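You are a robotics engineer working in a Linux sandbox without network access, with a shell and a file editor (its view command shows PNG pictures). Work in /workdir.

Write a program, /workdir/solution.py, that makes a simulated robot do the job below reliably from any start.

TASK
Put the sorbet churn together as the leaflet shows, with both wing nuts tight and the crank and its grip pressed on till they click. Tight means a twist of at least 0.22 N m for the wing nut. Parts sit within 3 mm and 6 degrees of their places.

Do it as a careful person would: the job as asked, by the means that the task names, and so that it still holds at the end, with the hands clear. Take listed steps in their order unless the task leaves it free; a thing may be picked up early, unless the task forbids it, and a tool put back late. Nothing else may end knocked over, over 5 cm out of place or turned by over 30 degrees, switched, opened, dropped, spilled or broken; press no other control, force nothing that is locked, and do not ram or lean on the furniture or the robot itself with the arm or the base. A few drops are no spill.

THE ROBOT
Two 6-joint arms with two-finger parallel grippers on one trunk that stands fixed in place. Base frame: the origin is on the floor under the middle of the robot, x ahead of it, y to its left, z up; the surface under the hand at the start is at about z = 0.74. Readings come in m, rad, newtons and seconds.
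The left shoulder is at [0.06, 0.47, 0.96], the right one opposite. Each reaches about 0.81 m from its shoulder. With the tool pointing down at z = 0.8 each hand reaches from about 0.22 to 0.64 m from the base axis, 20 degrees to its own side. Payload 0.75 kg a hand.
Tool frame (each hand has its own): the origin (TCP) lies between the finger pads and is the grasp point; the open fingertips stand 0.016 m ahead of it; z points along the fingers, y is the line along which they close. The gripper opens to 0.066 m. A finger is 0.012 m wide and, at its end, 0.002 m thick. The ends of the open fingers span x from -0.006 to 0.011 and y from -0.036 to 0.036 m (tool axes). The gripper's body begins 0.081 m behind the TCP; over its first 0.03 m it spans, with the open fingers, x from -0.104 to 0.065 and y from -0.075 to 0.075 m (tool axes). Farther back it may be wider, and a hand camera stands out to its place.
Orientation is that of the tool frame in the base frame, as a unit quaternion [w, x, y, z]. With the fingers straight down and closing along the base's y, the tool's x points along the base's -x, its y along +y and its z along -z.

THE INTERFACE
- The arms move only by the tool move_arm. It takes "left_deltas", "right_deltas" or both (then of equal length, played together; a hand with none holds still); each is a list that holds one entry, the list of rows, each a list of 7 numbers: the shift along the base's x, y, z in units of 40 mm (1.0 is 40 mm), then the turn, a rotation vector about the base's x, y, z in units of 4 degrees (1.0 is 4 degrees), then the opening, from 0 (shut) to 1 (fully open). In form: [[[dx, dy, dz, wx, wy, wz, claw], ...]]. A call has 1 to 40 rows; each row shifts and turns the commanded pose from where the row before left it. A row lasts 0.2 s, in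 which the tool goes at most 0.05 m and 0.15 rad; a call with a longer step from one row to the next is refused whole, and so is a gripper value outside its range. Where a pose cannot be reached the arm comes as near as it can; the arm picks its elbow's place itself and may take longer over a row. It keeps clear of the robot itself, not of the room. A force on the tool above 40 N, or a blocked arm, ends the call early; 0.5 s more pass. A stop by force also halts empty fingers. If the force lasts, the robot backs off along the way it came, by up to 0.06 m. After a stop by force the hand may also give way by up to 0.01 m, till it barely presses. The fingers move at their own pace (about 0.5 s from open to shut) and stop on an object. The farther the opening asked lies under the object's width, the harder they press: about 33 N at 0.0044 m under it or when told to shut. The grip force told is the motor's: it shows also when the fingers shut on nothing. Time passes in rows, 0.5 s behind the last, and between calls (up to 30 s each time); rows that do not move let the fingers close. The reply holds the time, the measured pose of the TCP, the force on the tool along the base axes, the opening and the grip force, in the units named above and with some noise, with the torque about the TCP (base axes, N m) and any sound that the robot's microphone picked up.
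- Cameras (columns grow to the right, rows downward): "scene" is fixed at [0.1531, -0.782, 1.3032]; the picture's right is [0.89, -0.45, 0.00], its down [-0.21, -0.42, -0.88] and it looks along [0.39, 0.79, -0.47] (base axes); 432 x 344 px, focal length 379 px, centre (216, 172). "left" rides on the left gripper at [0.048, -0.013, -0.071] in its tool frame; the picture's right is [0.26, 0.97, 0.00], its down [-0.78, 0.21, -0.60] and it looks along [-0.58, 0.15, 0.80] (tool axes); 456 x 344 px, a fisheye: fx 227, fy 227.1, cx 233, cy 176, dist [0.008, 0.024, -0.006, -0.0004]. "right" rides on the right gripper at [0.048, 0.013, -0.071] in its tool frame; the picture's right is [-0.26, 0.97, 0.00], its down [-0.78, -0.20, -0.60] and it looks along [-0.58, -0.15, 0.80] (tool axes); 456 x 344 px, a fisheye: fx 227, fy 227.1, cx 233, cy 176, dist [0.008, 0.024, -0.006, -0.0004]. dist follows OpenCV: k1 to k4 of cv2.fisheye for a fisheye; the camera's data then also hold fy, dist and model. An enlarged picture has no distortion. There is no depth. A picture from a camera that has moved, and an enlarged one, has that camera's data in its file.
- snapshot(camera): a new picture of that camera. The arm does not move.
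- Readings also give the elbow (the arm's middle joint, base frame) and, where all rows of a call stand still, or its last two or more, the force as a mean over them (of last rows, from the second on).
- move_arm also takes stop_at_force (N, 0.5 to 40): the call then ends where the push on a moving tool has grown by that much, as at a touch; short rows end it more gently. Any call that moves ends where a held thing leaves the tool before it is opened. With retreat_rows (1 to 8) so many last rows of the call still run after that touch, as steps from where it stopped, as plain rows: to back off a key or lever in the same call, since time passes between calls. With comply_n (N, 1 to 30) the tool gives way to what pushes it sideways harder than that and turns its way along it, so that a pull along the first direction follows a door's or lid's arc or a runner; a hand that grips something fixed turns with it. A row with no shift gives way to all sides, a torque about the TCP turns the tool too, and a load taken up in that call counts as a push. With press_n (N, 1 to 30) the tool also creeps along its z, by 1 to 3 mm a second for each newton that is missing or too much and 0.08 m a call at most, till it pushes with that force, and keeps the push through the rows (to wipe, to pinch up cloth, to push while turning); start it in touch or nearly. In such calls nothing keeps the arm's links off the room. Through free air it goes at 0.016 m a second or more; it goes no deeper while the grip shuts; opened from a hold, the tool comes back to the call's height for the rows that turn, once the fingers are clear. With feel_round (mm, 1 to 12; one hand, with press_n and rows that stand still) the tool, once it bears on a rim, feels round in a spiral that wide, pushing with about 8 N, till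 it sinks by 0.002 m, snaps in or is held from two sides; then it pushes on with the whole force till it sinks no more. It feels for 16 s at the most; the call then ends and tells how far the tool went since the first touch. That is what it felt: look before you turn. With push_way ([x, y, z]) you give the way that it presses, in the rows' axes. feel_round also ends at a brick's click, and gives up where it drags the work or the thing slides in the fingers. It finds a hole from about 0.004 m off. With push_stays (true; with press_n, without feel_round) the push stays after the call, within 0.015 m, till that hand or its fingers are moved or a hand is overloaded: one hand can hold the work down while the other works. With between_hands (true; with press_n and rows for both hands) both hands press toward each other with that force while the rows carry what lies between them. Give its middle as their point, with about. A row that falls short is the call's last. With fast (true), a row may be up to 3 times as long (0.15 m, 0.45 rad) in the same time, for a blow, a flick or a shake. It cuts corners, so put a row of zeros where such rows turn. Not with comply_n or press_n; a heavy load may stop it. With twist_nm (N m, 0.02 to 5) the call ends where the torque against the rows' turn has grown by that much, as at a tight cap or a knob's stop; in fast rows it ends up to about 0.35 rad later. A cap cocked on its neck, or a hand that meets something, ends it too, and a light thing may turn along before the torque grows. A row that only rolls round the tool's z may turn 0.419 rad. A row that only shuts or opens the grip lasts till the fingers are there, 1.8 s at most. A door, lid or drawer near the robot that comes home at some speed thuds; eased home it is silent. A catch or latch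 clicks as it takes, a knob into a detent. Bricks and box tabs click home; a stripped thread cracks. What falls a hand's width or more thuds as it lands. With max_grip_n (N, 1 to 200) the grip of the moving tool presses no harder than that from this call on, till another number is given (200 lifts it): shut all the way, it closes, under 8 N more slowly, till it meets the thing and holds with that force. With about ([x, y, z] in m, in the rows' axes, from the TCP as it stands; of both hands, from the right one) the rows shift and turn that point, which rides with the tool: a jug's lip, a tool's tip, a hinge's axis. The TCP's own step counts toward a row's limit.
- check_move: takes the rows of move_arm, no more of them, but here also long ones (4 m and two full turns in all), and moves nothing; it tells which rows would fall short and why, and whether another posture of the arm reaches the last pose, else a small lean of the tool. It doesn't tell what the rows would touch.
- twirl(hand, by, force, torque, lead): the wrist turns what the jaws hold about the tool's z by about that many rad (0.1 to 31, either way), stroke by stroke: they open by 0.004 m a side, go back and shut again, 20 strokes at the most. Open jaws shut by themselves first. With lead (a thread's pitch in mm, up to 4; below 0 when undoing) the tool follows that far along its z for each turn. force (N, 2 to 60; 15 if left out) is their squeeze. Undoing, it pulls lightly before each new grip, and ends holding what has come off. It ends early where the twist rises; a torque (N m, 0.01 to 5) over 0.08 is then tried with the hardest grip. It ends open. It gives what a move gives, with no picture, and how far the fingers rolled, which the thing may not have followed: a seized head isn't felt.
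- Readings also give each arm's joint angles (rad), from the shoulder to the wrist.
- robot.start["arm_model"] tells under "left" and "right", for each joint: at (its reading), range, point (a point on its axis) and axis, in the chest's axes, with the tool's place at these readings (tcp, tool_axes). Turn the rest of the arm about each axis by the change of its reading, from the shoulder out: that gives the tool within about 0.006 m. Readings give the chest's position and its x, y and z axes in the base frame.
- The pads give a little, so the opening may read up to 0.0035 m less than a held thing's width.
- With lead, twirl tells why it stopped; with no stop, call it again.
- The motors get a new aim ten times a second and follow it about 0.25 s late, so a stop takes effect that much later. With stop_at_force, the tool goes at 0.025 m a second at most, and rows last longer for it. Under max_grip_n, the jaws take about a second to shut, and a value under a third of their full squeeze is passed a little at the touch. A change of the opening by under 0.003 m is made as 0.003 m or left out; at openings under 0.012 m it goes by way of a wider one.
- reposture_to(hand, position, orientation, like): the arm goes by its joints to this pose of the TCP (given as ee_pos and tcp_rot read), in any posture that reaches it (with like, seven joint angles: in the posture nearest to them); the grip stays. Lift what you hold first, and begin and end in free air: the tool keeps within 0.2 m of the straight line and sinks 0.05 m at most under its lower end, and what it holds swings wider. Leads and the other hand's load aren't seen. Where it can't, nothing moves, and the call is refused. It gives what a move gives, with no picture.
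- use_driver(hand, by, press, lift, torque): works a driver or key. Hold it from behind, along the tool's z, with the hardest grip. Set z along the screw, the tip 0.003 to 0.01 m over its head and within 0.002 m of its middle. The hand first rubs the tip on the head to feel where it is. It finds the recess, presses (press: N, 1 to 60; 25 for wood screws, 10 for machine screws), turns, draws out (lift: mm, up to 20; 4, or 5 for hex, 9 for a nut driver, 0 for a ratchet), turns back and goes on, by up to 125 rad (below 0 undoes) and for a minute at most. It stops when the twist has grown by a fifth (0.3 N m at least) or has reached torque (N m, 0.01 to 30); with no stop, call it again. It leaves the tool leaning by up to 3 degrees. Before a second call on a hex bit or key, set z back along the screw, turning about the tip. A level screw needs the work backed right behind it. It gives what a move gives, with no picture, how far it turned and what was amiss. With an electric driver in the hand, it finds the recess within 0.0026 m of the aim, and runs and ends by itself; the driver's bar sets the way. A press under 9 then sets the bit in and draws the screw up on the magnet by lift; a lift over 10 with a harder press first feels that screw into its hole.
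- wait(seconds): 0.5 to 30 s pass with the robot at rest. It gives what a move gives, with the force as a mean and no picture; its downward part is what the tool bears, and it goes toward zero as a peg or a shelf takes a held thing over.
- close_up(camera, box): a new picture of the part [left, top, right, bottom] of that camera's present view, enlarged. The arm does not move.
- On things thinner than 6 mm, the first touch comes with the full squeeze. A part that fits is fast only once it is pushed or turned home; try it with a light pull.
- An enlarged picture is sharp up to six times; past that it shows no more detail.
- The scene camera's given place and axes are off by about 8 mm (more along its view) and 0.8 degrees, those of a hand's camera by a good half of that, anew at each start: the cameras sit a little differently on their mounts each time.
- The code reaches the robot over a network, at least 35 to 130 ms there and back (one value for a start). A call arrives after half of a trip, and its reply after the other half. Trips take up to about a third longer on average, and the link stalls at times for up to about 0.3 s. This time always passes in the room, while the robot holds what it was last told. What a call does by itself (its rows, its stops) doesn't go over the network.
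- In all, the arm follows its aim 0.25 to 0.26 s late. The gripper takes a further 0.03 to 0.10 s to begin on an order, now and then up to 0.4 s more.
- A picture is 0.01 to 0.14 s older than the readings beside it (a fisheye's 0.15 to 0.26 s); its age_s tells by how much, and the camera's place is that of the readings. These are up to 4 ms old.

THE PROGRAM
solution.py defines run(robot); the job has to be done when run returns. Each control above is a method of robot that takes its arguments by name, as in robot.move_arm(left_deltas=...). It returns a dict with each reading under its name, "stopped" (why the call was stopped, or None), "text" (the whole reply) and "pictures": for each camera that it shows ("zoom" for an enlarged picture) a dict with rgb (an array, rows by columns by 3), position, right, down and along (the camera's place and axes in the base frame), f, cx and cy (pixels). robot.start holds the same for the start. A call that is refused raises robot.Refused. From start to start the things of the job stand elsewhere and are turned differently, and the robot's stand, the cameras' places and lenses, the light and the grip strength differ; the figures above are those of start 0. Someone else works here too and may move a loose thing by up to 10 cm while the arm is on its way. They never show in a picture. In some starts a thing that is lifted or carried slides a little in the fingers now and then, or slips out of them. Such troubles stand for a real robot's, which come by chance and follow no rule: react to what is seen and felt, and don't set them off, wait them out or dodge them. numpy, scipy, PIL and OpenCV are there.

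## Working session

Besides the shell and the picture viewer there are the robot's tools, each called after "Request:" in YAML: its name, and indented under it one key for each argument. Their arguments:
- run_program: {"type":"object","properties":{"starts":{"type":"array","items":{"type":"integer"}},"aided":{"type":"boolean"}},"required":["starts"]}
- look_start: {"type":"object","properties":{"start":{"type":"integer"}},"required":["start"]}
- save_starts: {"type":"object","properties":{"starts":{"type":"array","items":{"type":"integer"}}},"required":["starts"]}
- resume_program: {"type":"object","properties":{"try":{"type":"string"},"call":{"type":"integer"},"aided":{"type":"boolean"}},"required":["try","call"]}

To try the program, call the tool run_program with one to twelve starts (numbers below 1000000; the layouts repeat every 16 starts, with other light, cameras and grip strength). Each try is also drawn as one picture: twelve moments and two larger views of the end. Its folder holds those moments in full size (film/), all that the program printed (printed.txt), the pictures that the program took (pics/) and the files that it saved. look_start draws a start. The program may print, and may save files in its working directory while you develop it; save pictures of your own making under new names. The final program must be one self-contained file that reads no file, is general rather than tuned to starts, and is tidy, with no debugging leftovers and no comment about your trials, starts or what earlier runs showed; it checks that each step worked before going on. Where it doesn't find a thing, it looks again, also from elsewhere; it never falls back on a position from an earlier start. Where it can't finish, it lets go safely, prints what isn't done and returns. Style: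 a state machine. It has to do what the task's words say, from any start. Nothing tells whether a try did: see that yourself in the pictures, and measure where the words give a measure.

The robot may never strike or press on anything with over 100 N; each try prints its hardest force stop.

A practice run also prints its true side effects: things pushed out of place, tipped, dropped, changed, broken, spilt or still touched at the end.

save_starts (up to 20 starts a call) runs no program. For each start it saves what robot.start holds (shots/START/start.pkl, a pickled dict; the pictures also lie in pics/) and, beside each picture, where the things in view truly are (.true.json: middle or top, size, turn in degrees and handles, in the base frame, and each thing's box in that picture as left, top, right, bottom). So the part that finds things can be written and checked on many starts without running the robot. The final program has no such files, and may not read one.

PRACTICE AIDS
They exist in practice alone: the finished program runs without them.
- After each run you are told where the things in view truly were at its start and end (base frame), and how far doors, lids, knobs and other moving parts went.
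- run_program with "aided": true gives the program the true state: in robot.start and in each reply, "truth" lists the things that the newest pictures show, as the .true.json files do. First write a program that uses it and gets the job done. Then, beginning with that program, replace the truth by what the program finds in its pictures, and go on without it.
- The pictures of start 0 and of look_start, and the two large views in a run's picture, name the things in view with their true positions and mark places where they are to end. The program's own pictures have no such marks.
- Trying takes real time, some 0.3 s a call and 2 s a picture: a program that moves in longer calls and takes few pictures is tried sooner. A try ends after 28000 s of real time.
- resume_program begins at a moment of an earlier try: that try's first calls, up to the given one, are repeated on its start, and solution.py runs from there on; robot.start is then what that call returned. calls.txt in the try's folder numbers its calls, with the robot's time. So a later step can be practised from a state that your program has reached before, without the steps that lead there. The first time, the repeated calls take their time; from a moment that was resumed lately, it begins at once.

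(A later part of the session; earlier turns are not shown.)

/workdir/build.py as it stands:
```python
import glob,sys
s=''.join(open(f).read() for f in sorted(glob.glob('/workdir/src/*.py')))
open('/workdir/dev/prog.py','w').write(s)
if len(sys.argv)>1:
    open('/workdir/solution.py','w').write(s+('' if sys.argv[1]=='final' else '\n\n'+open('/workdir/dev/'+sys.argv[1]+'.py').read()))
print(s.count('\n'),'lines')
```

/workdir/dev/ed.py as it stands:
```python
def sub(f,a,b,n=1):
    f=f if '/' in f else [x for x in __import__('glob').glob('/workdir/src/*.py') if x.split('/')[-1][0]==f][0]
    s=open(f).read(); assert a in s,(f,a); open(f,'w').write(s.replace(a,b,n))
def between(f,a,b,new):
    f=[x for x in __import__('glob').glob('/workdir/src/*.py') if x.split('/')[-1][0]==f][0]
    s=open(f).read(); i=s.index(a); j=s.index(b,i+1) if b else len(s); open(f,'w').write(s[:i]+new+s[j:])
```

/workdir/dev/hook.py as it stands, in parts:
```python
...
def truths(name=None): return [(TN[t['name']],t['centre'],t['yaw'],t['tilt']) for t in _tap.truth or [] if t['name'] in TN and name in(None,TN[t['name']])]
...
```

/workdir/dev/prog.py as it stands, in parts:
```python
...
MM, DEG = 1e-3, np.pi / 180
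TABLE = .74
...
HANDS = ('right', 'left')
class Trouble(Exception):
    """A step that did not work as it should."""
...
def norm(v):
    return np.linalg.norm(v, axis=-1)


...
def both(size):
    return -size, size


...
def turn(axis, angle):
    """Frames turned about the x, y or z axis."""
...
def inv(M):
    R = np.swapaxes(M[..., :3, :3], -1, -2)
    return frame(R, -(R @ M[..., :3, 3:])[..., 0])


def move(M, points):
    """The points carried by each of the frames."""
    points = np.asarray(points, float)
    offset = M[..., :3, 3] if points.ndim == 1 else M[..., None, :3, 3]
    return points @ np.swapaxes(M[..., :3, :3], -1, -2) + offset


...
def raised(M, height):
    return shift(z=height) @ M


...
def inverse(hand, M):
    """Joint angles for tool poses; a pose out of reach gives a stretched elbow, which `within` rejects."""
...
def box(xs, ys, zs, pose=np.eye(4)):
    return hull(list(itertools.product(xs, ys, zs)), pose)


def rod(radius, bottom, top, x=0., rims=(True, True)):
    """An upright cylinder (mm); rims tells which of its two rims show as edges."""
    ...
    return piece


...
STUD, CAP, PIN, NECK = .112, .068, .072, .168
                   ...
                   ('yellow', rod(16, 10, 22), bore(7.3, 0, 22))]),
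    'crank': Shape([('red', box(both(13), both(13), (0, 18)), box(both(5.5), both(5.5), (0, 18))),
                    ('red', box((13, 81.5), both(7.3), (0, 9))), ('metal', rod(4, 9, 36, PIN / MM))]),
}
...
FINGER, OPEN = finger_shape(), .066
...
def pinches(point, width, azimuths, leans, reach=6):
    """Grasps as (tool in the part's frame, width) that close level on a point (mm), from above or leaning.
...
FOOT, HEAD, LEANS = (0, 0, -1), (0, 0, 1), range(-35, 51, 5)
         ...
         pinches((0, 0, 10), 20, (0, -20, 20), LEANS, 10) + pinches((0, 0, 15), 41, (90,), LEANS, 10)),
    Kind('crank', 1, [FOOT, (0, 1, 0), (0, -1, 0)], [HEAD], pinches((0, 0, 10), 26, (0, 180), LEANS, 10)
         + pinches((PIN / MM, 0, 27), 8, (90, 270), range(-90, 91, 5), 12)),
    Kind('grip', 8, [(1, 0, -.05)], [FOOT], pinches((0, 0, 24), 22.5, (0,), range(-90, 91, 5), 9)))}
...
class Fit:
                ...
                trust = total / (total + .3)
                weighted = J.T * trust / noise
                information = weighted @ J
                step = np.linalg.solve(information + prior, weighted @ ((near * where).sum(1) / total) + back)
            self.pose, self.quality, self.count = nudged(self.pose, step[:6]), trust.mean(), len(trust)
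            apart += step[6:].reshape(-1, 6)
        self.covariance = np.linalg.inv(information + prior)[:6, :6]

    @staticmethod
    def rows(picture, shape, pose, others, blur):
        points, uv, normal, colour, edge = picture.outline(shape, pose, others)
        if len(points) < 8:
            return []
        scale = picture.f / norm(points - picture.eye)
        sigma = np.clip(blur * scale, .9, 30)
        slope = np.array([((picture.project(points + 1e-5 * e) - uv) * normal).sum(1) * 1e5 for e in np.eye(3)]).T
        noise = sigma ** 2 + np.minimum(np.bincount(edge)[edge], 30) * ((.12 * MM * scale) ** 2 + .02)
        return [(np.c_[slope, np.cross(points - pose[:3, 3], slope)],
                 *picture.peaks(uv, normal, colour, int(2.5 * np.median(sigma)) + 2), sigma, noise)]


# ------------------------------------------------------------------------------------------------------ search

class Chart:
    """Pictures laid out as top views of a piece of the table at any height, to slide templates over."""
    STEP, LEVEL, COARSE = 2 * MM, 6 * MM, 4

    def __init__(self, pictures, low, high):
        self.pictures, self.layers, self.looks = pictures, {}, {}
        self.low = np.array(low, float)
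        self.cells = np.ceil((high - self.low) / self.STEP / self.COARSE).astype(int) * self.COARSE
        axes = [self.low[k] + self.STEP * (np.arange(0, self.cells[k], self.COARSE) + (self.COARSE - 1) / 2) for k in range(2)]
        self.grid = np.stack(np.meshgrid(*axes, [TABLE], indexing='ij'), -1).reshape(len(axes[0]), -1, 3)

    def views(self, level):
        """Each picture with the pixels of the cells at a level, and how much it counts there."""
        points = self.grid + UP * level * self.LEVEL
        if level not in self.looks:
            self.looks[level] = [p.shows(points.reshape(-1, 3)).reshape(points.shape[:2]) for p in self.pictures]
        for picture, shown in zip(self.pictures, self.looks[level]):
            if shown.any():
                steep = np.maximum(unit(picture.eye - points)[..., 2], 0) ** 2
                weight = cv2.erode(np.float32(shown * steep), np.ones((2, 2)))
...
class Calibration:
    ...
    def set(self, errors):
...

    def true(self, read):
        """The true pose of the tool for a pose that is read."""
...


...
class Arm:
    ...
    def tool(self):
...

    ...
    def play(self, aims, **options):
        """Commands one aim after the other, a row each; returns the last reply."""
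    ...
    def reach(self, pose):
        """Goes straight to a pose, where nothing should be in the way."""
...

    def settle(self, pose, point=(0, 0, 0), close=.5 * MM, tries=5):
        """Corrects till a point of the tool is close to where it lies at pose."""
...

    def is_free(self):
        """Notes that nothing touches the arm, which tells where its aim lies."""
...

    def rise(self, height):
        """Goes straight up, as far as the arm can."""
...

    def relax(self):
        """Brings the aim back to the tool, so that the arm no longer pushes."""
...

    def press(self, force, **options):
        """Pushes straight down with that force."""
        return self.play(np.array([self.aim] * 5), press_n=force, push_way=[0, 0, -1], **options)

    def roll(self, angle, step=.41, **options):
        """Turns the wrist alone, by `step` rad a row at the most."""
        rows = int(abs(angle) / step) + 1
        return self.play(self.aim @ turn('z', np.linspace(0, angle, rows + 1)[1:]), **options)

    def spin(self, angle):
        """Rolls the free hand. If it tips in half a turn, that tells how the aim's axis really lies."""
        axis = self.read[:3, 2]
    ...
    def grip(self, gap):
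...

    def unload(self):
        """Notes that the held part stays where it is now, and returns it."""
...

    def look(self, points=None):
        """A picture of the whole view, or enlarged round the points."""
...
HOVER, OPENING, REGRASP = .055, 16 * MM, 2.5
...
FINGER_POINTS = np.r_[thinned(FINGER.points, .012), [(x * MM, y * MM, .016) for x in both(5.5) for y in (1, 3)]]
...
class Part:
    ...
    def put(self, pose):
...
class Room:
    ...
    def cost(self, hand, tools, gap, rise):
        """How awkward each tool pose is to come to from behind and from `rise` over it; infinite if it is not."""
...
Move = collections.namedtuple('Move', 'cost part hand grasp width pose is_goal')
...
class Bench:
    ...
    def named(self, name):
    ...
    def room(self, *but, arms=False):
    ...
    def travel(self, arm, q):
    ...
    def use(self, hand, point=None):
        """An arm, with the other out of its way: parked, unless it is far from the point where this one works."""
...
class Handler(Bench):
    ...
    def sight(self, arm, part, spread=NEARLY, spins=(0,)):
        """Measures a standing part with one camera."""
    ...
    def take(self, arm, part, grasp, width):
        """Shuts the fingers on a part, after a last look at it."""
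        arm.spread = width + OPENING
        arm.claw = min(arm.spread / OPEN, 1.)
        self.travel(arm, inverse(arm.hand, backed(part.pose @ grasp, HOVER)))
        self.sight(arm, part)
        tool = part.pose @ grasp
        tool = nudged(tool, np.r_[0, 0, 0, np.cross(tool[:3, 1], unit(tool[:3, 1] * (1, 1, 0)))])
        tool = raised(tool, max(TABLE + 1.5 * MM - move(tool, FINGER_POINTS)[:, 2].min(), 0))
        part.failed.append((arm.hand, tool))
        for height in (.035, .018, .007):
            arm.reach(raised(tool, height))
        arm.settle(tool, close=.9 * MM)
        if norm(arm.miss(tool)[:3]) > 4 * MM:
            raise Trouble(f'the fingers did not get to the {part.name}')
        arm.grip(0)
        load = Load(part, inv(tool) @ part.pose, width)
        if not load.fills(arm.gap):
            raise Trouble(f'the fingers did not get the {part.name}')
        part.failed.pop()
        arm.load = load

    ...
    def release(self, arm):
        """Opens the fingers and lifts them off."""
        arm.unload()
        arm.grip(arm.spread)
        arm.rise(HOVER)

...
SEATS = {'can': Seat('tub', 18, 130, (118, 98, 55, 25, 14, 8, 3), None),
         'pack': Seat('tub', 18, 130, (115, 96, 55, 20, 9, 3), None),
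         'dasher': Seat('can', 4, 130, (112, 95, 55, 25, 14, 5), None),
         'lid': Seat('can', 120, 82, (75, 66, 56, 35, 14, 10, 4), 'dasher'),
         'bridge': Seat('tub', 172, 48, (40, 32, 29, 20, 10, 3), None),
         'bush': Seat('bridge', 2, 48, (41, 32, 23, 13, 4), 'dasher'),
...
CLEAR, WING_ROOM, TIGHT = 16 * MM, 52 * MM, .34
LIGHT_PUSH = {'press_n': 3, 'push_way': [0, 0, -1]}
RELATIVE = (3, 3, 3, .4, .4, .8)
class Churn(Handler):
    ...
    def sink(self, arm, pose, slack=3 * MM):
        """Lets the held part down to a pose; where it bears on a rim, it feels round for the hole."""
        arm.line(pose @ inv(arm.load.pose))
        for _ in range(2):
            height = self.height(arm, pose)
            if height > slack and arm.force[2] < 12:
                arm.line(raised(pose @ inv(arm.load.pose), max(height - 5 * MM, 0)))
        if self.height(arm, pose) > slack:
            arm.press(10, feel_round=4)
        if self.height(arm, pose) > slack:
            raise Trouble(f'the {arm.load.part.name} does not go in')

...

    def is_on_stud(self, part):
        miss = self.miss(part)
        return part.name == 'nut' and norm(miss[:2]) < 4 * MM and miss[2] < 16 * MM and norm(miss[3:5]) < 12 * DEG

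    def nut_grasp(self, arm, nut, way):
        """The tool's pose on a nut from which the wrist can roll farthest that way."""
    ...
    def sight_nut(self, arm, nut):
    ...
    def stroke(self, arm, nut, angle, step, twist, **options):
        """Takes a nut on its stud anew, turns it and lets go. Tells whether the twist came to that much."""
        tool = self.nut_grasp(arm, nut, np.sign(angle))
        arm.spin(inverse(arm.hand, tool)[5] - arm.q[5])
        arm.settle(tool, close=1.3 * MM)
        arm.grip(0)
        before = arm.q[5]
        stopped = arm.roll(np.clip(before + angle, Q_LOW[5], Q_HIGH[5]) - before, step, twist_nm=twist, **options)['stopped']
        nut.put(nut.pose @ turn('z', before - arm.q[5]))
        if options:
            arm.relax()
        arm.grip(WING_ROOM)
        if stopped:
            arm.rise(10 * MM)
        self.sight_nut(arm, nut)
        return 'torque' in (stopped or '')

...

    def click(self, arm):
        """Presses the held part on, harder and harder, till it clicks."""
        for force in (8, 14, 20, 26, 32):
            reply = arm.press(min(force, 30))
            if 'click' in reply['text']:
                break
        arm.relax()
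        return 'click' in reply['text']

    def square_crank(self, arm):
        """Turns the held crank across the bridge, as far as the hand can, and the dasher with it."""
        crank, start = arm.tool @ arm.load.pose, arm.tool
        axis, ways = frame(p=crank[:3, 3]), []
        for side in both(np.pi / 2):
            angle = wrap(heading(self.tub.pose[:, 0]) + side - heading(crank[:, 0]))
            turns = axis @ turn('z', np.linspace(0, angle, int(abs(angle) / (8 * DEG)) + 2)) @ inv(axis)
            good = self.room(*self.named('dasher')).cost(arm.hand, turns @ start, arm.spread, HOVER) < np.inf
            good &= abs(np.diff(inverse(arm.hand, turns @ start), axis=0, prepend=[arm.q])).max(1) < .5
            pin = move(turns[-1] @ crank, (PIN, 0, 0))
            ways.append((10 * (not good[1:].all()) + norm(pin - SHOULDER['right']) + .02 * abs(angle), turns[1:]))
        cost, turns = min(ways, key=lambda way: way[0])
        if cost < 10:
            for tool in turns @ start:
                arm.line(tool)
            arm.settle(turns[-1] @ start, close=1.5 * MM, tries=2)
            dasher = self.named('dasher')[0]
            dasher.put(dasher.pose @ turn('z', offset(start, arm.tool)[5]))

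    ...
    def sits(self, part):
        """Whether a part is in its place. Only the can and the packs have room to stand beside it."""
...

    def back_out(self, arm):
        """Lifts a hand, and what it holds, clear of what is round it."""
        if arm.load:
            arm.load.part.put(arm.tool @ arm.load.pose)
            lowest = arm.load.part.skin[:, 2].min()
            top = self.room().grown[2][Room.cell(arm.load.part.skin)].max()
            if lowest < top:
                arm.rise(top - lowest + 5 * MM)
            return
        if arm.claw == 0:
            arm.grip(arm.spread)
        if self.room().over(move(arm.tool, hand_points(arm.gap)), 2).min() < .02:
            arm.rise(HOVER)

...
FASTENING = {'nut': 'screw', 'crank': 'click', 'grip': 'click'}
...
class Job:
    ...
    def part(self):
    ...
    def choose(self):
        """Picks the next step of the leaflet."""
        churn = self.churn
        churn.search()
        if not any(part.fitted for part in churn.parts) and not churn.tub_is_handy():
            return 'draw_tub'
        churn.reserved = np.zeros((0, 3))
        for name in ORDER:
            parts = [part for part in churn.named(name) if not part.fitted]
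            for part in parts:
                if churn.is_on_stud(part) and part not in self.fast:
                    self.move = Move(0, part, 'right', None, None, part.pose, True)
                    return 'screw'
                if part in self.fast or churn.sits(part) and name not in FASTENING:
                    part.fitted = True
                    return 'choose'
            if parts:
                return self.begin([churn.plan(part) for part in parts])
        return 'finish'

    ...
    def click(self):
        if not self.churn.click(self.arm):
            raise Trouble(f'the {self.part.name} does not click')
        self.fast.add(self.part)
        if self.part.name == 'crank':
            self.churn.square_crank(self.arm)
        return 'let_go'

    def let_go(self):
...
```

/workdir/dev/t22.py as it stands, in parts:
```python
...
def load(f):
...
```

View /workdir/v/a.png

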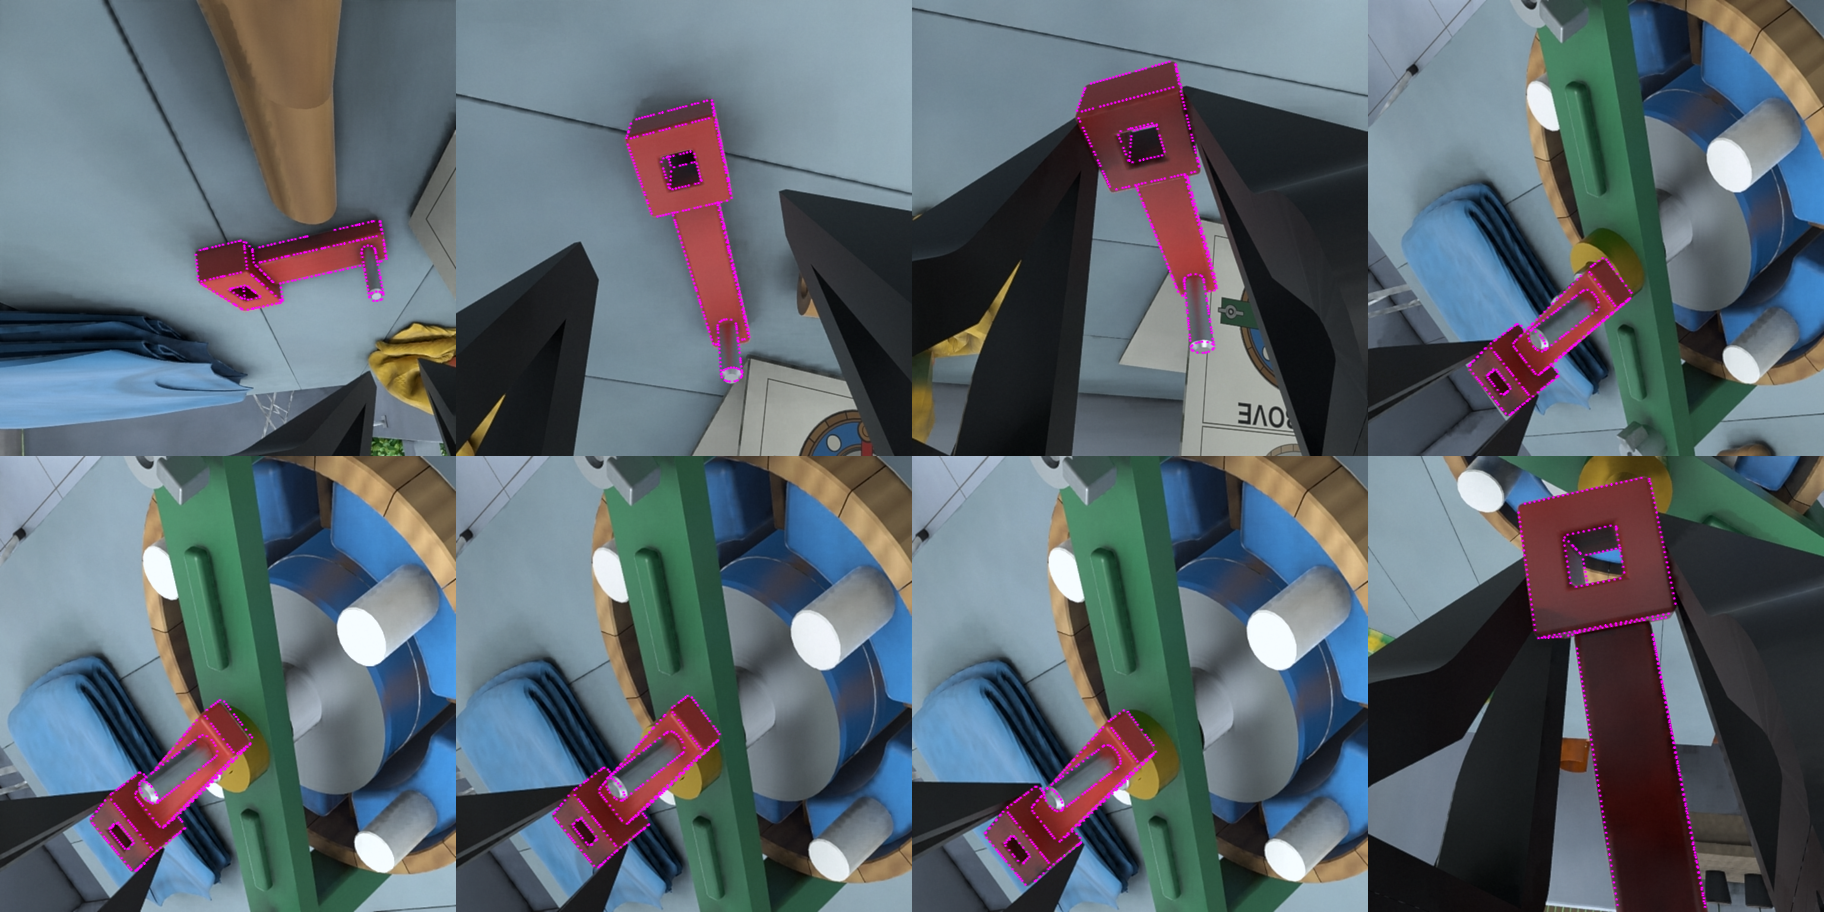

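```bash
cd /workdir; python3 - <<'EOF'
import json,glob
seen=set()
for f in sorted(glob.glob('shots/*/pics/*.true.json')):
    d=json.load(open(f));d=d if isinstance(d,list) else d.get('things',d)
    for t in d:
        if 'crank' in t['name']:
            k=(t['name'],tuple(t['size']),t['centre'][2],t.get('tilt'))
            if k not in seen: seen.add(k);print(k)
EOF
cat > /tmp/e.py <<'EOF'
exec(open('/workdir/dev/ed.py').read())
sub('b',"""box(both(13), both(13), (0, 18)), box(both(5.5), both(5.5), (0, 18))),
                    ('red', box((13, 81.5), both(7.3), (0, 9))), ('metal', rod(4, 9, 36, PIN / MM))""",
"""box(both(12.8), both(12.8), (0, 16.5)), box(both(5), both(5), (0, 16.5))),
                    ('red', box((12.8, 81.5), both(7.8), (0, 8.3))), ('metal', rod(3.85, 8.3, 34.5, PIN / MM))""")
sub('b',"""pinches((0, 0, 10), 26, (0, 180), LEANS, 10)
         + pinches((PIN / MM, 0, 27), 8, (90, 270), range(-90, 91, 5), 12)),""","""pinches((0, 0, 8), 26, (0, 180), LEANS, 11),
         pinches((PIN / MM, 0, 25), 8, (90, 270), range(-90, 91, 5), 10)),""")
sub('g',"""        tool = raised(tool, max(TABLE + 1.5 * MM - move(tool, FINGER_POINTS)[:, 2].min(), 0))
""","""        tool = raised(tool, max(part.skin[:, 2].min() + MM - move(tool, FINGER_POINTS)[:, 2].min(), 0))
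""")
sub('d',"""    def press(self, force, **options):
        \"\"\"Pushes straight down with that force.\"\"\"
        return self.play(np.array([self.aim] * 5), press_n=force, push_way=[0, 0, -1], **options)
""","""    def press(self, force, **options):
        \"\"\"Pushes straight down with that force.\"\"\"
        return self.play(np.array([self.aim] * 5), press_n=force, push_way=[0, 0, -1], **options)

    def ease(self):
        \"\"\"Lifts the aim after a press, till the arm no longer pushes.\"\"\"
        for _ in range(8):
            if self.force[2] > 5:
                self.play(np.array([raised(self.aim, (self.force[2] + 3) * .4 * MM)] * 2))
        self.is_free()
""")
sub('h',"""        arm.unload()
        arm.relax()
        arm.grip(WING_ROOM)""","""        arm.unload()
        arm.ease()
        arm.grip(WING_ROOM)""")
sub('h',"""        if options:
            arm.relax()""","""        if options:
            arm.ease()""")
sub('h',"""            arm.press(10, feel_round=4)
""","""            arm.press(10, feel_round=4)
            arm.ease()
""")
between('h',"    def click(self, arm):","    def square_crank",'''    @staticmethod
    def click(arm):
        """Presses down, harder and harder, and tells whether that was heard to click. It stops if the fingers slide."""
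        heard, top = '', None
        for force in (7, 13, 18, 22, 26, 29):
            heard += arm.press(force)['text'].partition('heard:')[2].partition('\\n')[0]
            top = top or arm.tool[2, 3]
            clicked = 'snap' in heard or 'click' in heard
            if clicked or top - arm.tool[2, 3] > 9 * MM:
                break
        arm.ease()
        return clicked

    def push_home(self, part):
        """Presses on the top of a part that is on its seat, with the fingertips; tells whether it clicks."""
        height, gap = TOPS[part.name]
        tools = np.array([part.pose @ turn('z', a) @ pinch for a in np.arange(4) * np.pi / 2
                          for pinch, _ in pinches((0, 0, height), 0, (0,), (0, 8), 17)])
        costs = np.array([self.room(part).cost(hand, tools, gap * MM, HOVER) for hand in HANDS])
        if costs.min() == np.inf:
            raise Trouble(f'no hand reaches the top of the {part.name}')
        arm, grasp = self.use(HANDS[costs.min(1).argmin()]), inv(part.pose) @ tools[costs.min(0).argmin()]
        self.travel(arm, inverse(arm.hand, raised(part.pose @ grasp, .04)))
        self.sight(arm, part)
        arm.grip(gap * MM)
        arm.reach(raised(part.pose @ grasp, .015))
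        arm.settle(raised(part.pose @ grasp, 3 * MM), close=.8 * MM)
        clicked = self.click(arm)
        arm.rise(HOVER)
        arm.grip(OPEN)
        return clicked

''')
sub('h',"LIGHT_PUSH =","TOPS = {'crank': (16.5, 13), 'grip': (55, 2)}  # where fingertips press on a part, and how far apart (mm)\nLIGHT_PUSH =")
sub('h',"""    def is_on_stud(self, part):
        miss = self.miss(part)
        return part.name == 'nut' and norm(miss[:2]) < 4 * MM and miss[2] < 16 * MM and norm(miss[3:5]) < 12 * DEG

""","")
sub('h',"""    def back_out(self, arm):""","""    def is_started(self, part):
        \"\"\"Whether a part that has to be fastened is on its stud, shaft or pin.\"\"\"
        miss = self.miss(part)
        return norm(miss[:2]) < 4 * MM and miss[2] < (SEATS[part.name].entry - 4) * MM and norm(miss[3:5]) < 12 * DEG

    def back_out(self, arm):""")
sub('i',"""                if churn.is_on_stud(part) and part not in self.fast:
                    self.move = Move(0, part, 'right', None, None, part.pose, True)
                    return 'screw'
                if part in self.fast or churn.sits(part) and name not in FASTENING:
                    part.fitted = True
                    return 'choose'
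""","""                if part in self.fast or name not in FASTENING and churn.sits(part):
                    part.fitted = True
                    return 'choose'
                if name in FASTENING and churn.is_started(part) and self.mishaps[part] % 4 < 3:
                    self.move = Move(0, part, 'right', None, None, part.pose, True)
                    return 'screw' if name == 'nut' else 'push_home'
""")
sub('i',"""        if not self.churn.click(self.arm):
            raise Trouble(f'the {self.part.name} does not click')
        self.fast.add(self.part)
        if self.part.name == 'crank':
            self.churn.square_crank(self.arm)
        return 'let_go'
""","""        if self.churn.click(self.arm):
            self.fast.add(self.part)
            if self.part.name == 'crank':
                self.churn.square_crank(self.arm)
        return 'let_go'

    def push_home(self):
        if not self.churn.push_home(self.part):
            raise Trouble(f'the {self.part.name} does not click')
        self.fast.add(self.part)
        return 'check'
""")
sub('i'," and self.mishaps[part] % 4 < 3:"," and (name == 'nut' or self.mishaps[part] % 3 < 2):")
EOF
python3 /tmp/e.py
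cat > dev/cfg.py <<'EOF'
def stop(job): return sum(job.mishaps.values())>3
def prep(job):
    job.mishaps=collections.Counter()
    p=job.churn.named('crank')[0];p.put(p.pose)
def after(job,robot):
    b=job.churn
    if any(a.load for a in b.arms.values()): return
    a=b.use('right');nut=[n for n in b.named('nut') if n.fitted][0]
    a.claw=WING_ROOM/OPEN;t=b.nut_grasp(a,nut,1);b.travel(a,inverse('right',raised(t,.04)));a.reach(raised(t,.015));b.sight_nut(a,nut)
    a.settle(b.nut_grasp(a,nut,1));a.grip(0)
    for k in range(24):
        a.roll(.06 if k<12 else .1)
        if k%2: a.look();L([t for t in truths('nut')],truths('tub'))
    a.grip(WING_ROOM);b.sight_nut(a,nut);L(truths('nut'))
EOF
python3 build.py e2; ls runs/037_start2/ck | sort -n | tr '\n' ' '; head -3 runs/037_start2/calls.txt; tail -2 runs/037_start2/calls.txt
```

```text
('crank', (0.026, 0.095, 0.036), 0.751, 90)
('crank grip', (0.029, 0.029, 0.055), 0.754, 86)
('crank', (0.026, 0.095, 0.036), 0.758, 0)
('crank grip', (0.029, 0.029, 0.055), 0.753, 87)
('crank grip', (0.029, 0.029, 0.055), 0.753, 86)
2144 lines
555.pkl 567.pkl 591.pkl 594.pkl 597.pkl 609.pkl 637.pkl 640.pkl 643.pkl 656.pkl 673.pkl 776.pkl 779.pkl 791.pkl 812.pkl 906.pkl 909.pkl 917.pkl 919.pkl 931.pkl 941.pkl 952.pkl 962.pkl 973.pkl 993.pkl 999.pkl 1002.pkl 1023.pkl 1029.pkl 1032.pkl 1033.pkl 1 4.8 s move_arm
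2 7.0 s move_arm
3 8.1 s wait
1033 1371.2 s move_arm
1034 1375.2 s move_arm
```

Request:
run_program:
  starts: [2,1,4,6]
  aided: true

```text
start 2: the program ran to its end; ended at 531 s after 387 calls; force stops 5, the hardest at 40 N; side effects: churn tub is still touched; picture: runs/039_start2/film.png
truly, at the start (base frame, m): churn tub middle [0.518, 0.066, 0.839], turned -89.0 degrees; churn can middle [0.293, -0.095, 0.804], turned -162.0 degrees; cold pack middle [0.462, -0.13, 0.814], turned 93.0 degrees; cold pack middle [0.297, 0.035, 0.814], turned -94.0 degrees; cold pack middle [0.299, -0.192, 0.814], turned -5.0 degrees; cold pack middle [0.325, 0.171, 0.814], turned 135.0 degrees; dasher middle [0.511, 0.398, 0.747], turned -78.0 degrees; can lid middle [0.563, -0.179, 0.755], turned -173.0 degrees; churn bridge middle [0.482, 0.287, 0.749], turned -177.0 degrees; brass bush middle [0.361, -0.305, 0.751], turned -2.0 degrees; wing nut middle [0.487, -0.384, 0.751], turned -166.0 degrees; wing nut middle [0.551, -0.277, 0.751], turned 4.0 degrees; crank middle [0.477, -0.333, 0.751], turned 179.0 degrees; crank grip middle [0.618, -0.351, 0.754], turned -83.0 degrees
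truly, at the end (base frame, m): churn tub middle [0.359, -0.086, 0.839], turned -46.0 degrees; churn can middle [0.564, -0.429, 0.804], turned 151.0 degrees; cold pack middle [0.332, -0.444, 0.814], turned 1.0 degrees; cold pack middle [0.328, -0.269, 0.814], turned -120.0 degrees; cold pack middle [0.437, -0.234, 0.814], turned 0.0 degrees; cold pack middle [0.325, 0.171, 0.814], turned 135.0 degrees; dasher middle [0.511, 0.398, 0.747], turned -78.0 degrees; can lid middle [0.563, -0.179, 0.755], turned -173.0 degrees; churn bridge middle [0.482, 0.287, 0.749], turned -177.0 degrees; brass bush middle [0.361, -0.305, 0.751], turned -2.0 degrees; wing nut middle [0.487, -0.384, 0.751], turned -166.0 degrees; wing nut middle [0.551, -0.277, 0.751], turned 4.0 degrees; crank middle [0.477, -0.333, 0.751], turned 179.0 degrees; crank grip middle [0.618, -0.351, 0.754], turned -83.0 degrees; sorbet churn leaflet middle [0.786, -0.185, 0.873], turned -96.0 degrees
draw_tub: a move was refused: row 1 steps farther than a row can; nothing moved
insert: the left arm stopped: stopped in row 4 (left hand): the force on the tool passed its limit at 40 N (the readings are from after the stop); the commanded pose is now the measured one
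recover: the tub has slipped out of the fingers
draw_tub: the left arm stopped: stopped in row 2 (left hand): the force on the tool passed its limit at 40 N (the readings are from after the stop); the commanded pose is now the measured one
draw_tub: the left arm stopped: stopped in row 5 (left hand): the force on the tool passed its limit at 40 N (the readings are from after the stop); the commanded pose is now the measured one
draw_tub: the left arm stopped: stopped in row 4 (left hand): the force on the tool passed its limit at 40 N (the readings are from after the stop); the commanded pose is now the measured one
draw_tub: the tub has slipped out of the fingers
draw_tub: the right arm stopped: stopped in row 2 (right hand): the force on the tool passed its limit at 40 N (the readings are from after the stop); the commanded pose is now the measured one

start 1: the program ran to its end; ended at 497 s after 354 calls; force stops 1, the hardest at 40 N; side effects: churn tub is still touched; picture: runs/039_start1/film.png
truly, at the start (base frame, m): churn tub middle [0.615, 0.096, 0.839], turned -97.0 degrees; churn can middle [0.433, -0.121, 0.804], turned -4.0 degrees; cold pack middle [0.682, -0.253, 0.814], turned 9.0 degrees; cold pack middle [0.44, -0.005, 0.814], turned -134.0 degrees; cold pack middle [0.43, -0.22, 0.814], turned -15.0 degrees; cold pack middle [0.42, 0.134, 0.814], turned -41.0 degrees; dasher middle [0.595, 0.427, 0.747], turned -73.0 degrees; can lid middle [0.599, -0.127, 0.755], turned -145.0 degrees; churn bridge middle [0.511, 0.298, 0.749], turned -177.0 degrees; brass bush middle [0.459, -0.293, 0.751], turned -2.0 degrees; wing nut middle [0.693, -0.382, 0.751], turned -94.0 degrees; wing nut middle [0.389, -0.337, 0.751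], turned -79.0 degrees; crank middle [0.544, -0.301, 0.758], turned -90.0 degrees; crank grip middle [0.607, -0.38, 0.753], turned -95.0 degrees
truly, at the end (base frame, m): churn tub middle [0.292, -0.157, 0.831], turned -45.0 degrees; churn can middle [0.41, -0.412, 0.804], turned -34.0 degrees; cold pack middle [0.682, -0.253, 0.814], turned 9.0 degrees; cold pack middle [0.357, -0.288, 0.814], turned -40.0 degrees; cold pack middle [0.376, -0.581, 0.814], turned 90.0 degrees; cold pack middle [0.384, 0.085, 0.814], turned 31.0 degrees; dasher middle [0.595, 0.427, 0.747], turned -73.0 degrees; can lid middle [0.516, -0.406, 0.755], turned -59.0 degrees; churn bridge middle [0.511, 0.298, 0.749], turned -177.0 degrees; brass bush middle [0.459, -0.293, 0.751], turned -2.0 degrees; wing nut middle [0.693, -0.382, 0.751], turned -94.0 degrees; wing nut middle [0.392, -0.344, 0.751], turned -89.0 degrees; crank middle [0.544, -0.301, 0.758], turned -90.0 degrees; crank grip middle [0.607, -0.38, 0.753], turned -95.0 degrees
draw_tub: a move was refused: row 1 steps farther than a row can; nothing moved
put_back: there is no place to set the tub down
recover: the tub has slipped out of the fingers
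recover: the tub is not to be seen
pick: the pack is not where it was
pick: the pack is not where it was
draw_tub: the tub is not where it was
recover: the tub is not to be seen

start 4: the program ran to its end; ended at 316 s after 233 calls; force stops 1, the hardest at 40 N; side effects: churn tub is still touched; picture: runs/039_start4/film.png
truly, at the start (base frame, m): churn tub middle [0.496, 0.068, 0.839], turned -83.0 degrees; churn can middle [0.303, -0.089, 0.804], turned 176.0 degrees; cold pack middle [0.415, -0.243, 0.814], turned 176.0 degrees; cold pack middle [0.325, 0.057, 0.814], turned -86.0 degrees; cold pack middle [0.527, -0.374, 0.814], turned -176.0 degrees; cold pack middle [0.297, 0.215, 0.814], turned 86.0 degrees; dasher middle [0.493, 0.347, 0.747], turned -79.0 degrees; can lid middle [0.493, -0.139, 0.755], turned -90.0 degrees; churn bridge middle [0.516, 0.245, 0.749], turned -179.0 degrees; brass bush middle [0.382, -0.369, 0.751], turned -75.0 degrees; wing nut middle [0.294, -0.171, 0.751], turned 8.0 degrees; wing nut middle [0.313, -0.259, 0.751], turned -74.0 degrees; crank middle [0.513, -0.321, 0.758], turned -88.0 degrees; crank grip middle [0.294, -0.334, 0.754], turned -5.0 degrees; sorbet churn leaflet middle [0.739, -0.174, 0.873], turned -88.0 degrees
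truly, at the end (base frame, m): churn tub middle [0.48, 0.054, 0.861], turned -83.0 degrees; churn can middle [0.525, -0.241, 0.804], turned 143.0 degrees; cold pack middle [0.489, -0.429, 0.814], turned -180.0 degrees; cold pack middle [0.27, -0.25, 0.814], turned -90.0 degrees; cold pack middle [0.527, -0.374, 0.814], turned -176.0 degrees; cold pack middle [0.297, 0.215, 0.814], turned 86.0 degrees; dasher middle [0.493, 0.347, 0.747], turned -79.0 degrees; can lid middle [0.632, -0.532, 0.755], turned -60.0 degrees; churn bridge middle [0.516, 0.245, 0.749], turned -179.0 degrees; brass bush middle [0.382, -0.369, 0.751], turned -75.0 degrees; wing nut middle [0.294, -0.171, 0.751], turned 8.0 degrees; wing nut middle [0.313, -0.259, 0.751], turned -74.0 degrees; crank middle [0.513, -0.321, 0.758], turned -88.0 degrees; crank grip middle [0.294, -0.334, 0.754], turned -5.0 degrees; sorbet churn leaflet middle [0.739, -0.174, 0.873], turned -88.0 degrees
draw_tub: the right arm stopped: stopped in row 2 (right hand): the force on the tool passed its limit at 40 N (the readings are from after the stop); the commanded pose is now the measured one
put_back: there is no place to set the tub down
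put_back: there is no place to set the tub down
put_back: there is no place to set the tub down
put_back: there is no place to set the tub down
put_back: there is no place to set the tub down
put_back: there is no place to set the tub down
put_back: there is no place to set the tub down

start 6: the program ran to its end; ended at 295 s after 227 calls; force stops 2, the hardest at 40 N; side effects: churn tub is still touched; picture: runs/039_start6/film.png
truly, at the start (base frame, m): churn tub middle [0.498, 0.036, 0.839], turned -103.0 degrees; churn can middle [0.34, -0.17, 0.804], turned 0.0 degrees; cold pack middle [0.47, -0.29, 0.814], turned -180.0 degrees; cold pack middle [0.302, -0.069, 0.814], turned -154.0 degrees; cold pack middle [0.328, -0.262, 0.814], turned -9.0 degrees; cold pack middle [0.295, 0.113, 0.814], turned 102.0 degrees; dasher middle [0.523, 0.374, 0.747], turned -98.0 degrees; can lid middle [0.479, -0.187, 0.755], turned -28.0 degrees; churn bridge middle [0.481, 0.242, 0.749], turned 180.0 degrees; brass bush middle [0.301, -0.321, 0.751], turned -84.0 degrees; wing nut middle [0.349, -0.441, 0.751], turned -51.0 degrees; wing nut middle [0.364, -0.361, 0.751], turned -131.0 degrees; crank middle [0.464, -0.373, 0.758], turned -79.0 degrees; crank grip middle [0.548, -0.374, 0.753], turned 156.0 degrees
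truly, at the end (base frame, m): churn tub middle [0.462, -0.071, 0.869], turned -50.0 degrees; churn can middle [0.436, -0.459, 0.804], turned -43.0 degrees; cold pack middle [0.47, -0.29, 0.814], turned -180.0 degrees; cold pack middle [0.462, -0.227, 0.814], turned 180.0 degrees; cold pack middle [0.328, -0.262, 0.814], turned -9.0 degrees; cold pack middle [0.295, 0.113, 0.814], turned 102.0 degrees; dasher middle [0.523, 0.374, 0.747], turned -98.0 degrees; can lid middle [0.565, -0.476, 0.755], turned -58.0 degrees; churn bridge middle [0.481, 0.242, 0.749], turned 180.0 degrees; brass bush middle [0.301, -0.321, 0.751], turned -84.0 degrees; wing nut middle [0.349, -0.441, 0.751], turned -51.0 degrees; wing nut middle [0.364, -0.361, 0.751], turned -131.0 degrees; crank middle [0.464, -0.373, 0.758], turned -79.0 degrees; crank grip middle [0.548, -0.374, 0.753], turned 156.0 degrees; sorbet churn leaflet middle [0.76, -0.225, 0.873], turned -93.0 degrees
draw_tub: the right arm stopped: stopped in row 1 (right hand): the force on the tool passed its limit at 40 N (the readings are from after the stop); the commanded pose is now the measured one
put_back: there is no place to set the tub down
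put_back: there is no place to set the tub down
recover: the right arm stopped: stopped in row 2 (right hand): the force on the tool passed its limit at 40 N (the readings are from after the stop); the commanded pose is now the measured one
put_back: there is no place to set the tub down
put_back: there is no place to set the tub down
put_back: there is no place to set the tub down
put_back: there is no place to set the tub down
```

```bash
cd /workdir; tail -n +2 /tmp/mem.log | awk 'NR%3==0' | tr '\n' ';'; cat > dev/draws.sh <<'EOF'
for r in "$@"; do echo "---- $r"; f=runs/$r/log.txt; n=$(grep -n 'TROUBLE draw_tub' $f | head -1 | cut -d: -f1); s=$(head -$n $f | grep -n '== draw_tub' | tail -1 | cut -d: -f1); sed -n "${s},${n}p" $f | grep -v '^ *miss' | sed 's/ sd\[[^]]*\]//; s/  */ /g; s/\[ /[/g; s/ \]/]/g; s/ move / /; s/, / /g' | cut -c1-130 | tail -${N:-32}; done
EOF
sh dev/draws.sh 039_start2 039_start4 039_start6
```

```text
19:51:54 722 0.42 1;19:54:54 983 0.56 1;19:57:54 985 0.47 1;20:00:54 852 0.34 1;20:03:54 664 0.17 1;20:06:55 690 0.18 1;---- 039_start2
#212 t314 l n2 d[4. -2.8 37.8] p[432.6 88. 886.2] F[0.3 -0.6 -18.9] T0.07 q-1.35 gap11.0 
#213 t315 l n2 d[-5.3 -12.6 -2.8] p[429.1 75.6 887.2] F[15.6 -10.3 -10.6] T0.08 q-1.25 gap11.0 
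#214 t316 l n2 d[1.3 -13.7 -10.4] p[428.3 63.4 889.4] F[-14.4 11.9 -4.1] T0.2 q-1.15 gap11.0 
#215 t318 l n2 d[0.1 -12. -0.2] p[427.5 49.6 891.4] F[-17.2 14.8 -2.8] T0.17 q-1.05 gap11.5 
#216 t318 l n2 d[1.4 -11.4 -0.3] p[426.4 36.2 891.6] F[-15.8 13.5 -1.6] T0.26 q-0.94 gap11.5 
#217 t320 l n2 d[3.8 -10.3 -0.3] p[421.8 16.1 896.6] F[-13.6 8.6 2.0] T0.44 q-0.80 gap11.5 
#218 t321 l n2 d[10.9 -0.5 -0.3] p[424.4 9.9 898.1] F[-20.2 13.7 2.6] T0.3 q-0.70 gap11.2 
#219 t322 l n2 d[8.8 -6.6 -0.4] p[428.2 -1.6 898.6] F[-21.0 12.2 2.6] T0.37 q-0.57 gap11.0 
#220 t323 l n2 d[10.2 -4.8 -0.4] p[439.9 -6.3 897.2] F[-19.8 12.4 2.4] T0.35 q-0.45 gap10.5 
#221 t324 l n2 d[3.7 -9.7 -1.2] p[442.8 -18.4 896.] F[-19.9 12.3 2.9] T0.37 q-0.29 gap10.5 
#222 t325 l n2 d[6.1 -8.3 -1.3] p[446.6 -29.3 896.] F[-20.5 13.5 0.1] T0.48 q-0.15 gap10.3 
#223 t326 l n1 d[-7.8 -11. -0.3] p[445.4 -34.2 893.] F[-11.4 6.1 1.3] T0.42 q-0.06 gap10.0 
#224 t327 l n1 d[-10.6 -9.1 -0.1] p[445.4 -35.5 892.4] F[-9.7 5.8 -0.9] T0.15 q-0.02 gap10.0 
#225 t328 l n1 d[-11.1 -8.6 -0.1] p[444. -36.5 891.2] F[-13.6 14.6 -1.4] T0.09 q0.00 gap10.0 
#226 t328 l n1 d[-11.5 -7.9 -0.5] p[443.8 -36.6 891.2] F[-11.5 16.9 -2.6] T-0.08 q0.02 gap10.0 
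#227 t329 l n1 d[-11. -8.6 -0.] p[443.7 -36.8 891.1] F[-9.1 19.0 -3.0] T-0.17 q0.03 gap10.0 
#228 t330 l n1 d[-11. -8.4 -0.] p[443.3 -36.8 891.] F[-1.0 13.0 -1.6] T-0.03 q0.04 gap10.0 
#229 t331 l n1 d[-10.9 -8.6 -0.] p[443.1 -37. 891.] F[-4.8 18.7 -3.3] T-0.03 q0.04 gap10.0 
#230 t332 l n1 d[-10.4 -8.2 -0.] p[436.5 -43.7 890.5] F[-0.3 14.0 -0.8] T0.08 q0.07 gap10.0 
#231 t332 l n1 d[-12.7 -5.9 5.9] p[427. -50.9 890.7] F[11.3 -0.6 -3.8] T0.18 q0.07 gap10.0 
#232 t333 l n1 d[-13.9 -4.3 1.3] p[415.4 -57.5 889.1] F[18.6 -13.7 -3.2] T-0.17 q0.06 gap10.0 
#233 t334 l n1 d[-12.4 -5.9 -0.8] p[403.1 -64.2 888.8] F[18.1 -12.7 -2.5] T-0.01 q0.14 gap10.0 
#234 t335 l n1 d[-10.3 -10. -3.3] p[377. -79.8 890.9] F[-5.4 21.3 -3.8] T0.04 q0.23 gap10.0 
#235 t336 l n1 d[-11.8 -7.2 -10.1] p[370.5 -87.2 889.7] F[-5.0 23.4 2.7] T0.5 q0.26 gap10.3 
#236 t337 l n1 d[-12.7 -5.5 -0.2] p[369. -88.7 889.3] F[2.2 15.3 1.5] T0.4 q0.27 gap10.3 
#237 t338 l n1 d[-13.5 -4.2 1.7] p[351.6 -97.6 889.] F[6.0 5.7 0.4] T0.06 q0.24 gap10.0 
#238 t338 l n1 d[-10.9 -8.8 -3.6] p[347.4 -102.4 888.1] F[-0.1 21.8 1.8] T0.08 q0.30 gap10.0 
#239 t339 l n1 d[-12.4 -6.4 -0.1] p[338.3 -109.8 887.6] F[0.2 21.2 0.5] T-0.02 q0.34 gap10.0 
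#240 t340 l n1 d[-13. -5.3 -0.1] p[329.3 -114.9 887.5] F[2.3 21.6 0.2] T-0.15 q0.36 gap10.0 
#241 t341 l n1 d[-12.9 -5.4 -0.1] p[310.7 -124.1 887.4] F[0.7 21.5 0.7] T-0.01 q0.40 gap10.0 
#242 t342 l n2 d[0.5 -11.6 -0.7] p[306.2 -137. 886.9] F[-2.1 26.9 3.0] T0.25 q0.54 gap10.3 
 TROUBLE draw_tub a was refused: row 1 steps farther than a row can; nothing moved
---- 039_start4
== draw_tub #209 cpu48
#210 t294 r n11 d[142.8 291.6 -20.5] p[405.4 47.4 921.8] F[-11.6 -12.3 -0.8] T-0.08 q-0.79 gap27.3 
 fit148 #212 tub q0.49 n310 d[-0. 1. -0. 0.2 -0.1 -0.1] at[487.8 63.4 740.] y96.9
#213 t297 r n2 d[-0.8 26.8 -1.3] p[403.8 75.2 921.3] F[-12.5 -16.1 -1.5] T-0.13 q-0.74 gap27.3 
#214 t298 r n2 d[3. -2.6 -20.4] p[405.6 75.2 905.] F[1.6 2.1 4.7] T0.09 q-0.76 gap27.3 
#215 t298 r n1 d[-0.1 0.4 -11.] p[406.8 74.5 893.1] F[1.1 0.5 4.2] T0.09 q-0.76 gap27.3 
#216 t299 r n1 d[-1.3 1.2 -6.1] p[406.4 74. 886.9] F[2.8 1.9 4.7] T0.13 q-0.76 gap27.3 
#217 t300 r n1 d[1.7 4. 5.] p[406.5 76.2 885.8] F[-10.4 -14.0 1.5] T0.1 q-0.78 gap27.3 
#218 t301 r n1 d[0. 0. 0.] p[406.7 76.7 886.1] F[-6.1 -9.2 3.7] T0.36 q-0.81 gap10.5 
#219 t302 r n2 d[0.3 0.8 39.5] p[406.2 73.7 893.7] F[-4.3 -7.6 -14.6] T0.35 q-0.79 gap10.9 
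#220 t303 r n2 d[2.2 -16.7 -4.6] p[399.6 68.1 886.4] F[-12.4 -17.7 -2.4] T0.03 q-0.86 gap10.5 ['stops so far: 1 the hardest at 40 
 TROUBLE draw_tub the right arm stopped: stopped in row 2 (right hand): the force on the tool passed its limit at 40 N (the readin
---- 039_start6
== draw_tub #183 cpu37
#184 t258 r n13 d[-65.8 278.8 -38.9] p[394.6 61.6 918.9] F[-3.8 -8.0 1.8] T-0.08 q0.11 gap27.2 
 fit111 #186 tub q0.50 n261 d[-1.6 1.4 -0.6 0.1 0.1 -0.] at[493.8 38.6 739.4] y77.1
#187 t261 r n5 d[27.4 27.1 -3.9] p[422.1 90.2 912.3] F[-7.1 -11.6 1.9] T-0.04 q0.10 gap27.2 
#188 t262 r n1 d[-6.7 2.3 -16.] p[420. 92. 901.5] F[0.6 0.2 3.8] T0.0 q0.11 gap27.2 
#189 t262 r n1 d[-0.4 -0.2 -12.4] p[419.3 92.2 889.] F[0.8 0.7 4.2] T-0.03 q0.11 gap27.2 
#190 t263 r n1 d[0.3 -0.2 -7.] p[419. 92.7 882.4] F[1.0 0.3 3.5] T-0.01 q0.13 gap27.2 
#191 t264 r n1 d[0. 0. 0.] p[421.2 92.2 881.9] F[1.3 -1.3 4.0] T0.4 q0.12 gap10.1 
#192 t265 r n2 d[2. 3.4 44.3] p[418.1 89.3 882.4] F[2.6 1.5 -16.4] T0.56 q0.11 gap10.1 
#193 t266 r n2 d[-2.2 -13.8 -4.1] p[411.3 82.5 882.3] F[15.7 27.8 -12.0] T-0.28 q-0.04 gap10.1 
#194 t267 r n2 d[-2.5 -12.1 -0.6] p[403.4 72.6 882.1] F[14.2 24.7 -12.1] T-0.22 q-0.24 gap10.1 
#195 t268 r n2 d[0.8 -12.9 -0.5] p[399.3 62.9 883.8] F[10.0 21.1 -12.0] T-0.1 q-0.42 gap10.1 
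#196 t269 r n1 d[1.6 -13.6 -1.2] p[395.4 53.5 884.5] F[9.6 20.5 -14.0] T-0.17 q-0.58 gap10.0 
#197 t270 r n2 d[1.8 -12.7 -0.4] p[394.1 43.9 886.9] F[7.9 19.4 -11.1] T-0.26 q-0.75 gap10.1 
#198 t270 r n1 d[2. -12.9 -0.4] p[391.2 34. 887.4] F[8.0 20.0 -12.6] T-0.13 q-0.88 gap10.1 
#199 t271 r n1 d[3.7 -12.7 -0.4] p[390.5 24.7 888.7] F[6.3 19.5 -11.9] T-0.04 q-1.00 gap10.1 
#200 t272 r n1 d[4.1 -12.7 -0.3] p[391. 15.6 890.7] F[2.1 18.1 -9.7] T-0.08 q-1.10 gap10.1 
#201 t273 r n1 d[3.7 -12.8 -0.3] p[398. 0.2 889.3] F[6.9 17.7 -14.0] T0.25 q-1.21 gap10.3 
#202 t274 r n2 d[-2.6 -11.3 -0.4] p[401.4 -16.4 887.9] F[4.3 14.0 -14.2] T0.03 q-1.32 gap10.1 
#203 t275 r n2 d[-3.8 -9.5 -0.3] p[401.2 -29. 888.5] F[4.0 11.2 -14.7] T-0.06 q-1.42 gap10.1 
#204 t276 r n2 d[0.2 -9.2 -12.] p[404.3 -40.9 892.4] F[-18.2 -9.0 -4.6] T-0.14 q-1.51 gap10.4 
#205 t277 r n2 d[0.2 -10.5 -0.3] p[405.7 -52.3 893.1] F[-18.5 -9.9 -5.4] T-0.34 q-1.58 gap10.4 
#206 t278 r n2 d[1.4 -10.1 -0.2] p[409.6 -64.5 893.3] F[-18.4 -9.4 -4.2] T-0.36 q-1.66 gap10.5 
#207 t278 r n1 d[-11.6 -7.5 14.2] p[408.4 -75. 887.6] F[19.5 15.6 -16.0] T-0.36 q-1.72 gap10.1 
#208 t280 r n1 d[-15.4 2.3 -0.3] p[403.3 -81.7 880.] F[-11.2 -7.9 -3.6] T-0.34 q-1.77 gap10.1 ['stops so far: 1 the hardest at 40 
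 TROUBLE draw_tub the right arm stopped: stopped in row 1 (right hand): the force on the tool passed its limit at 40 N (the readin
```

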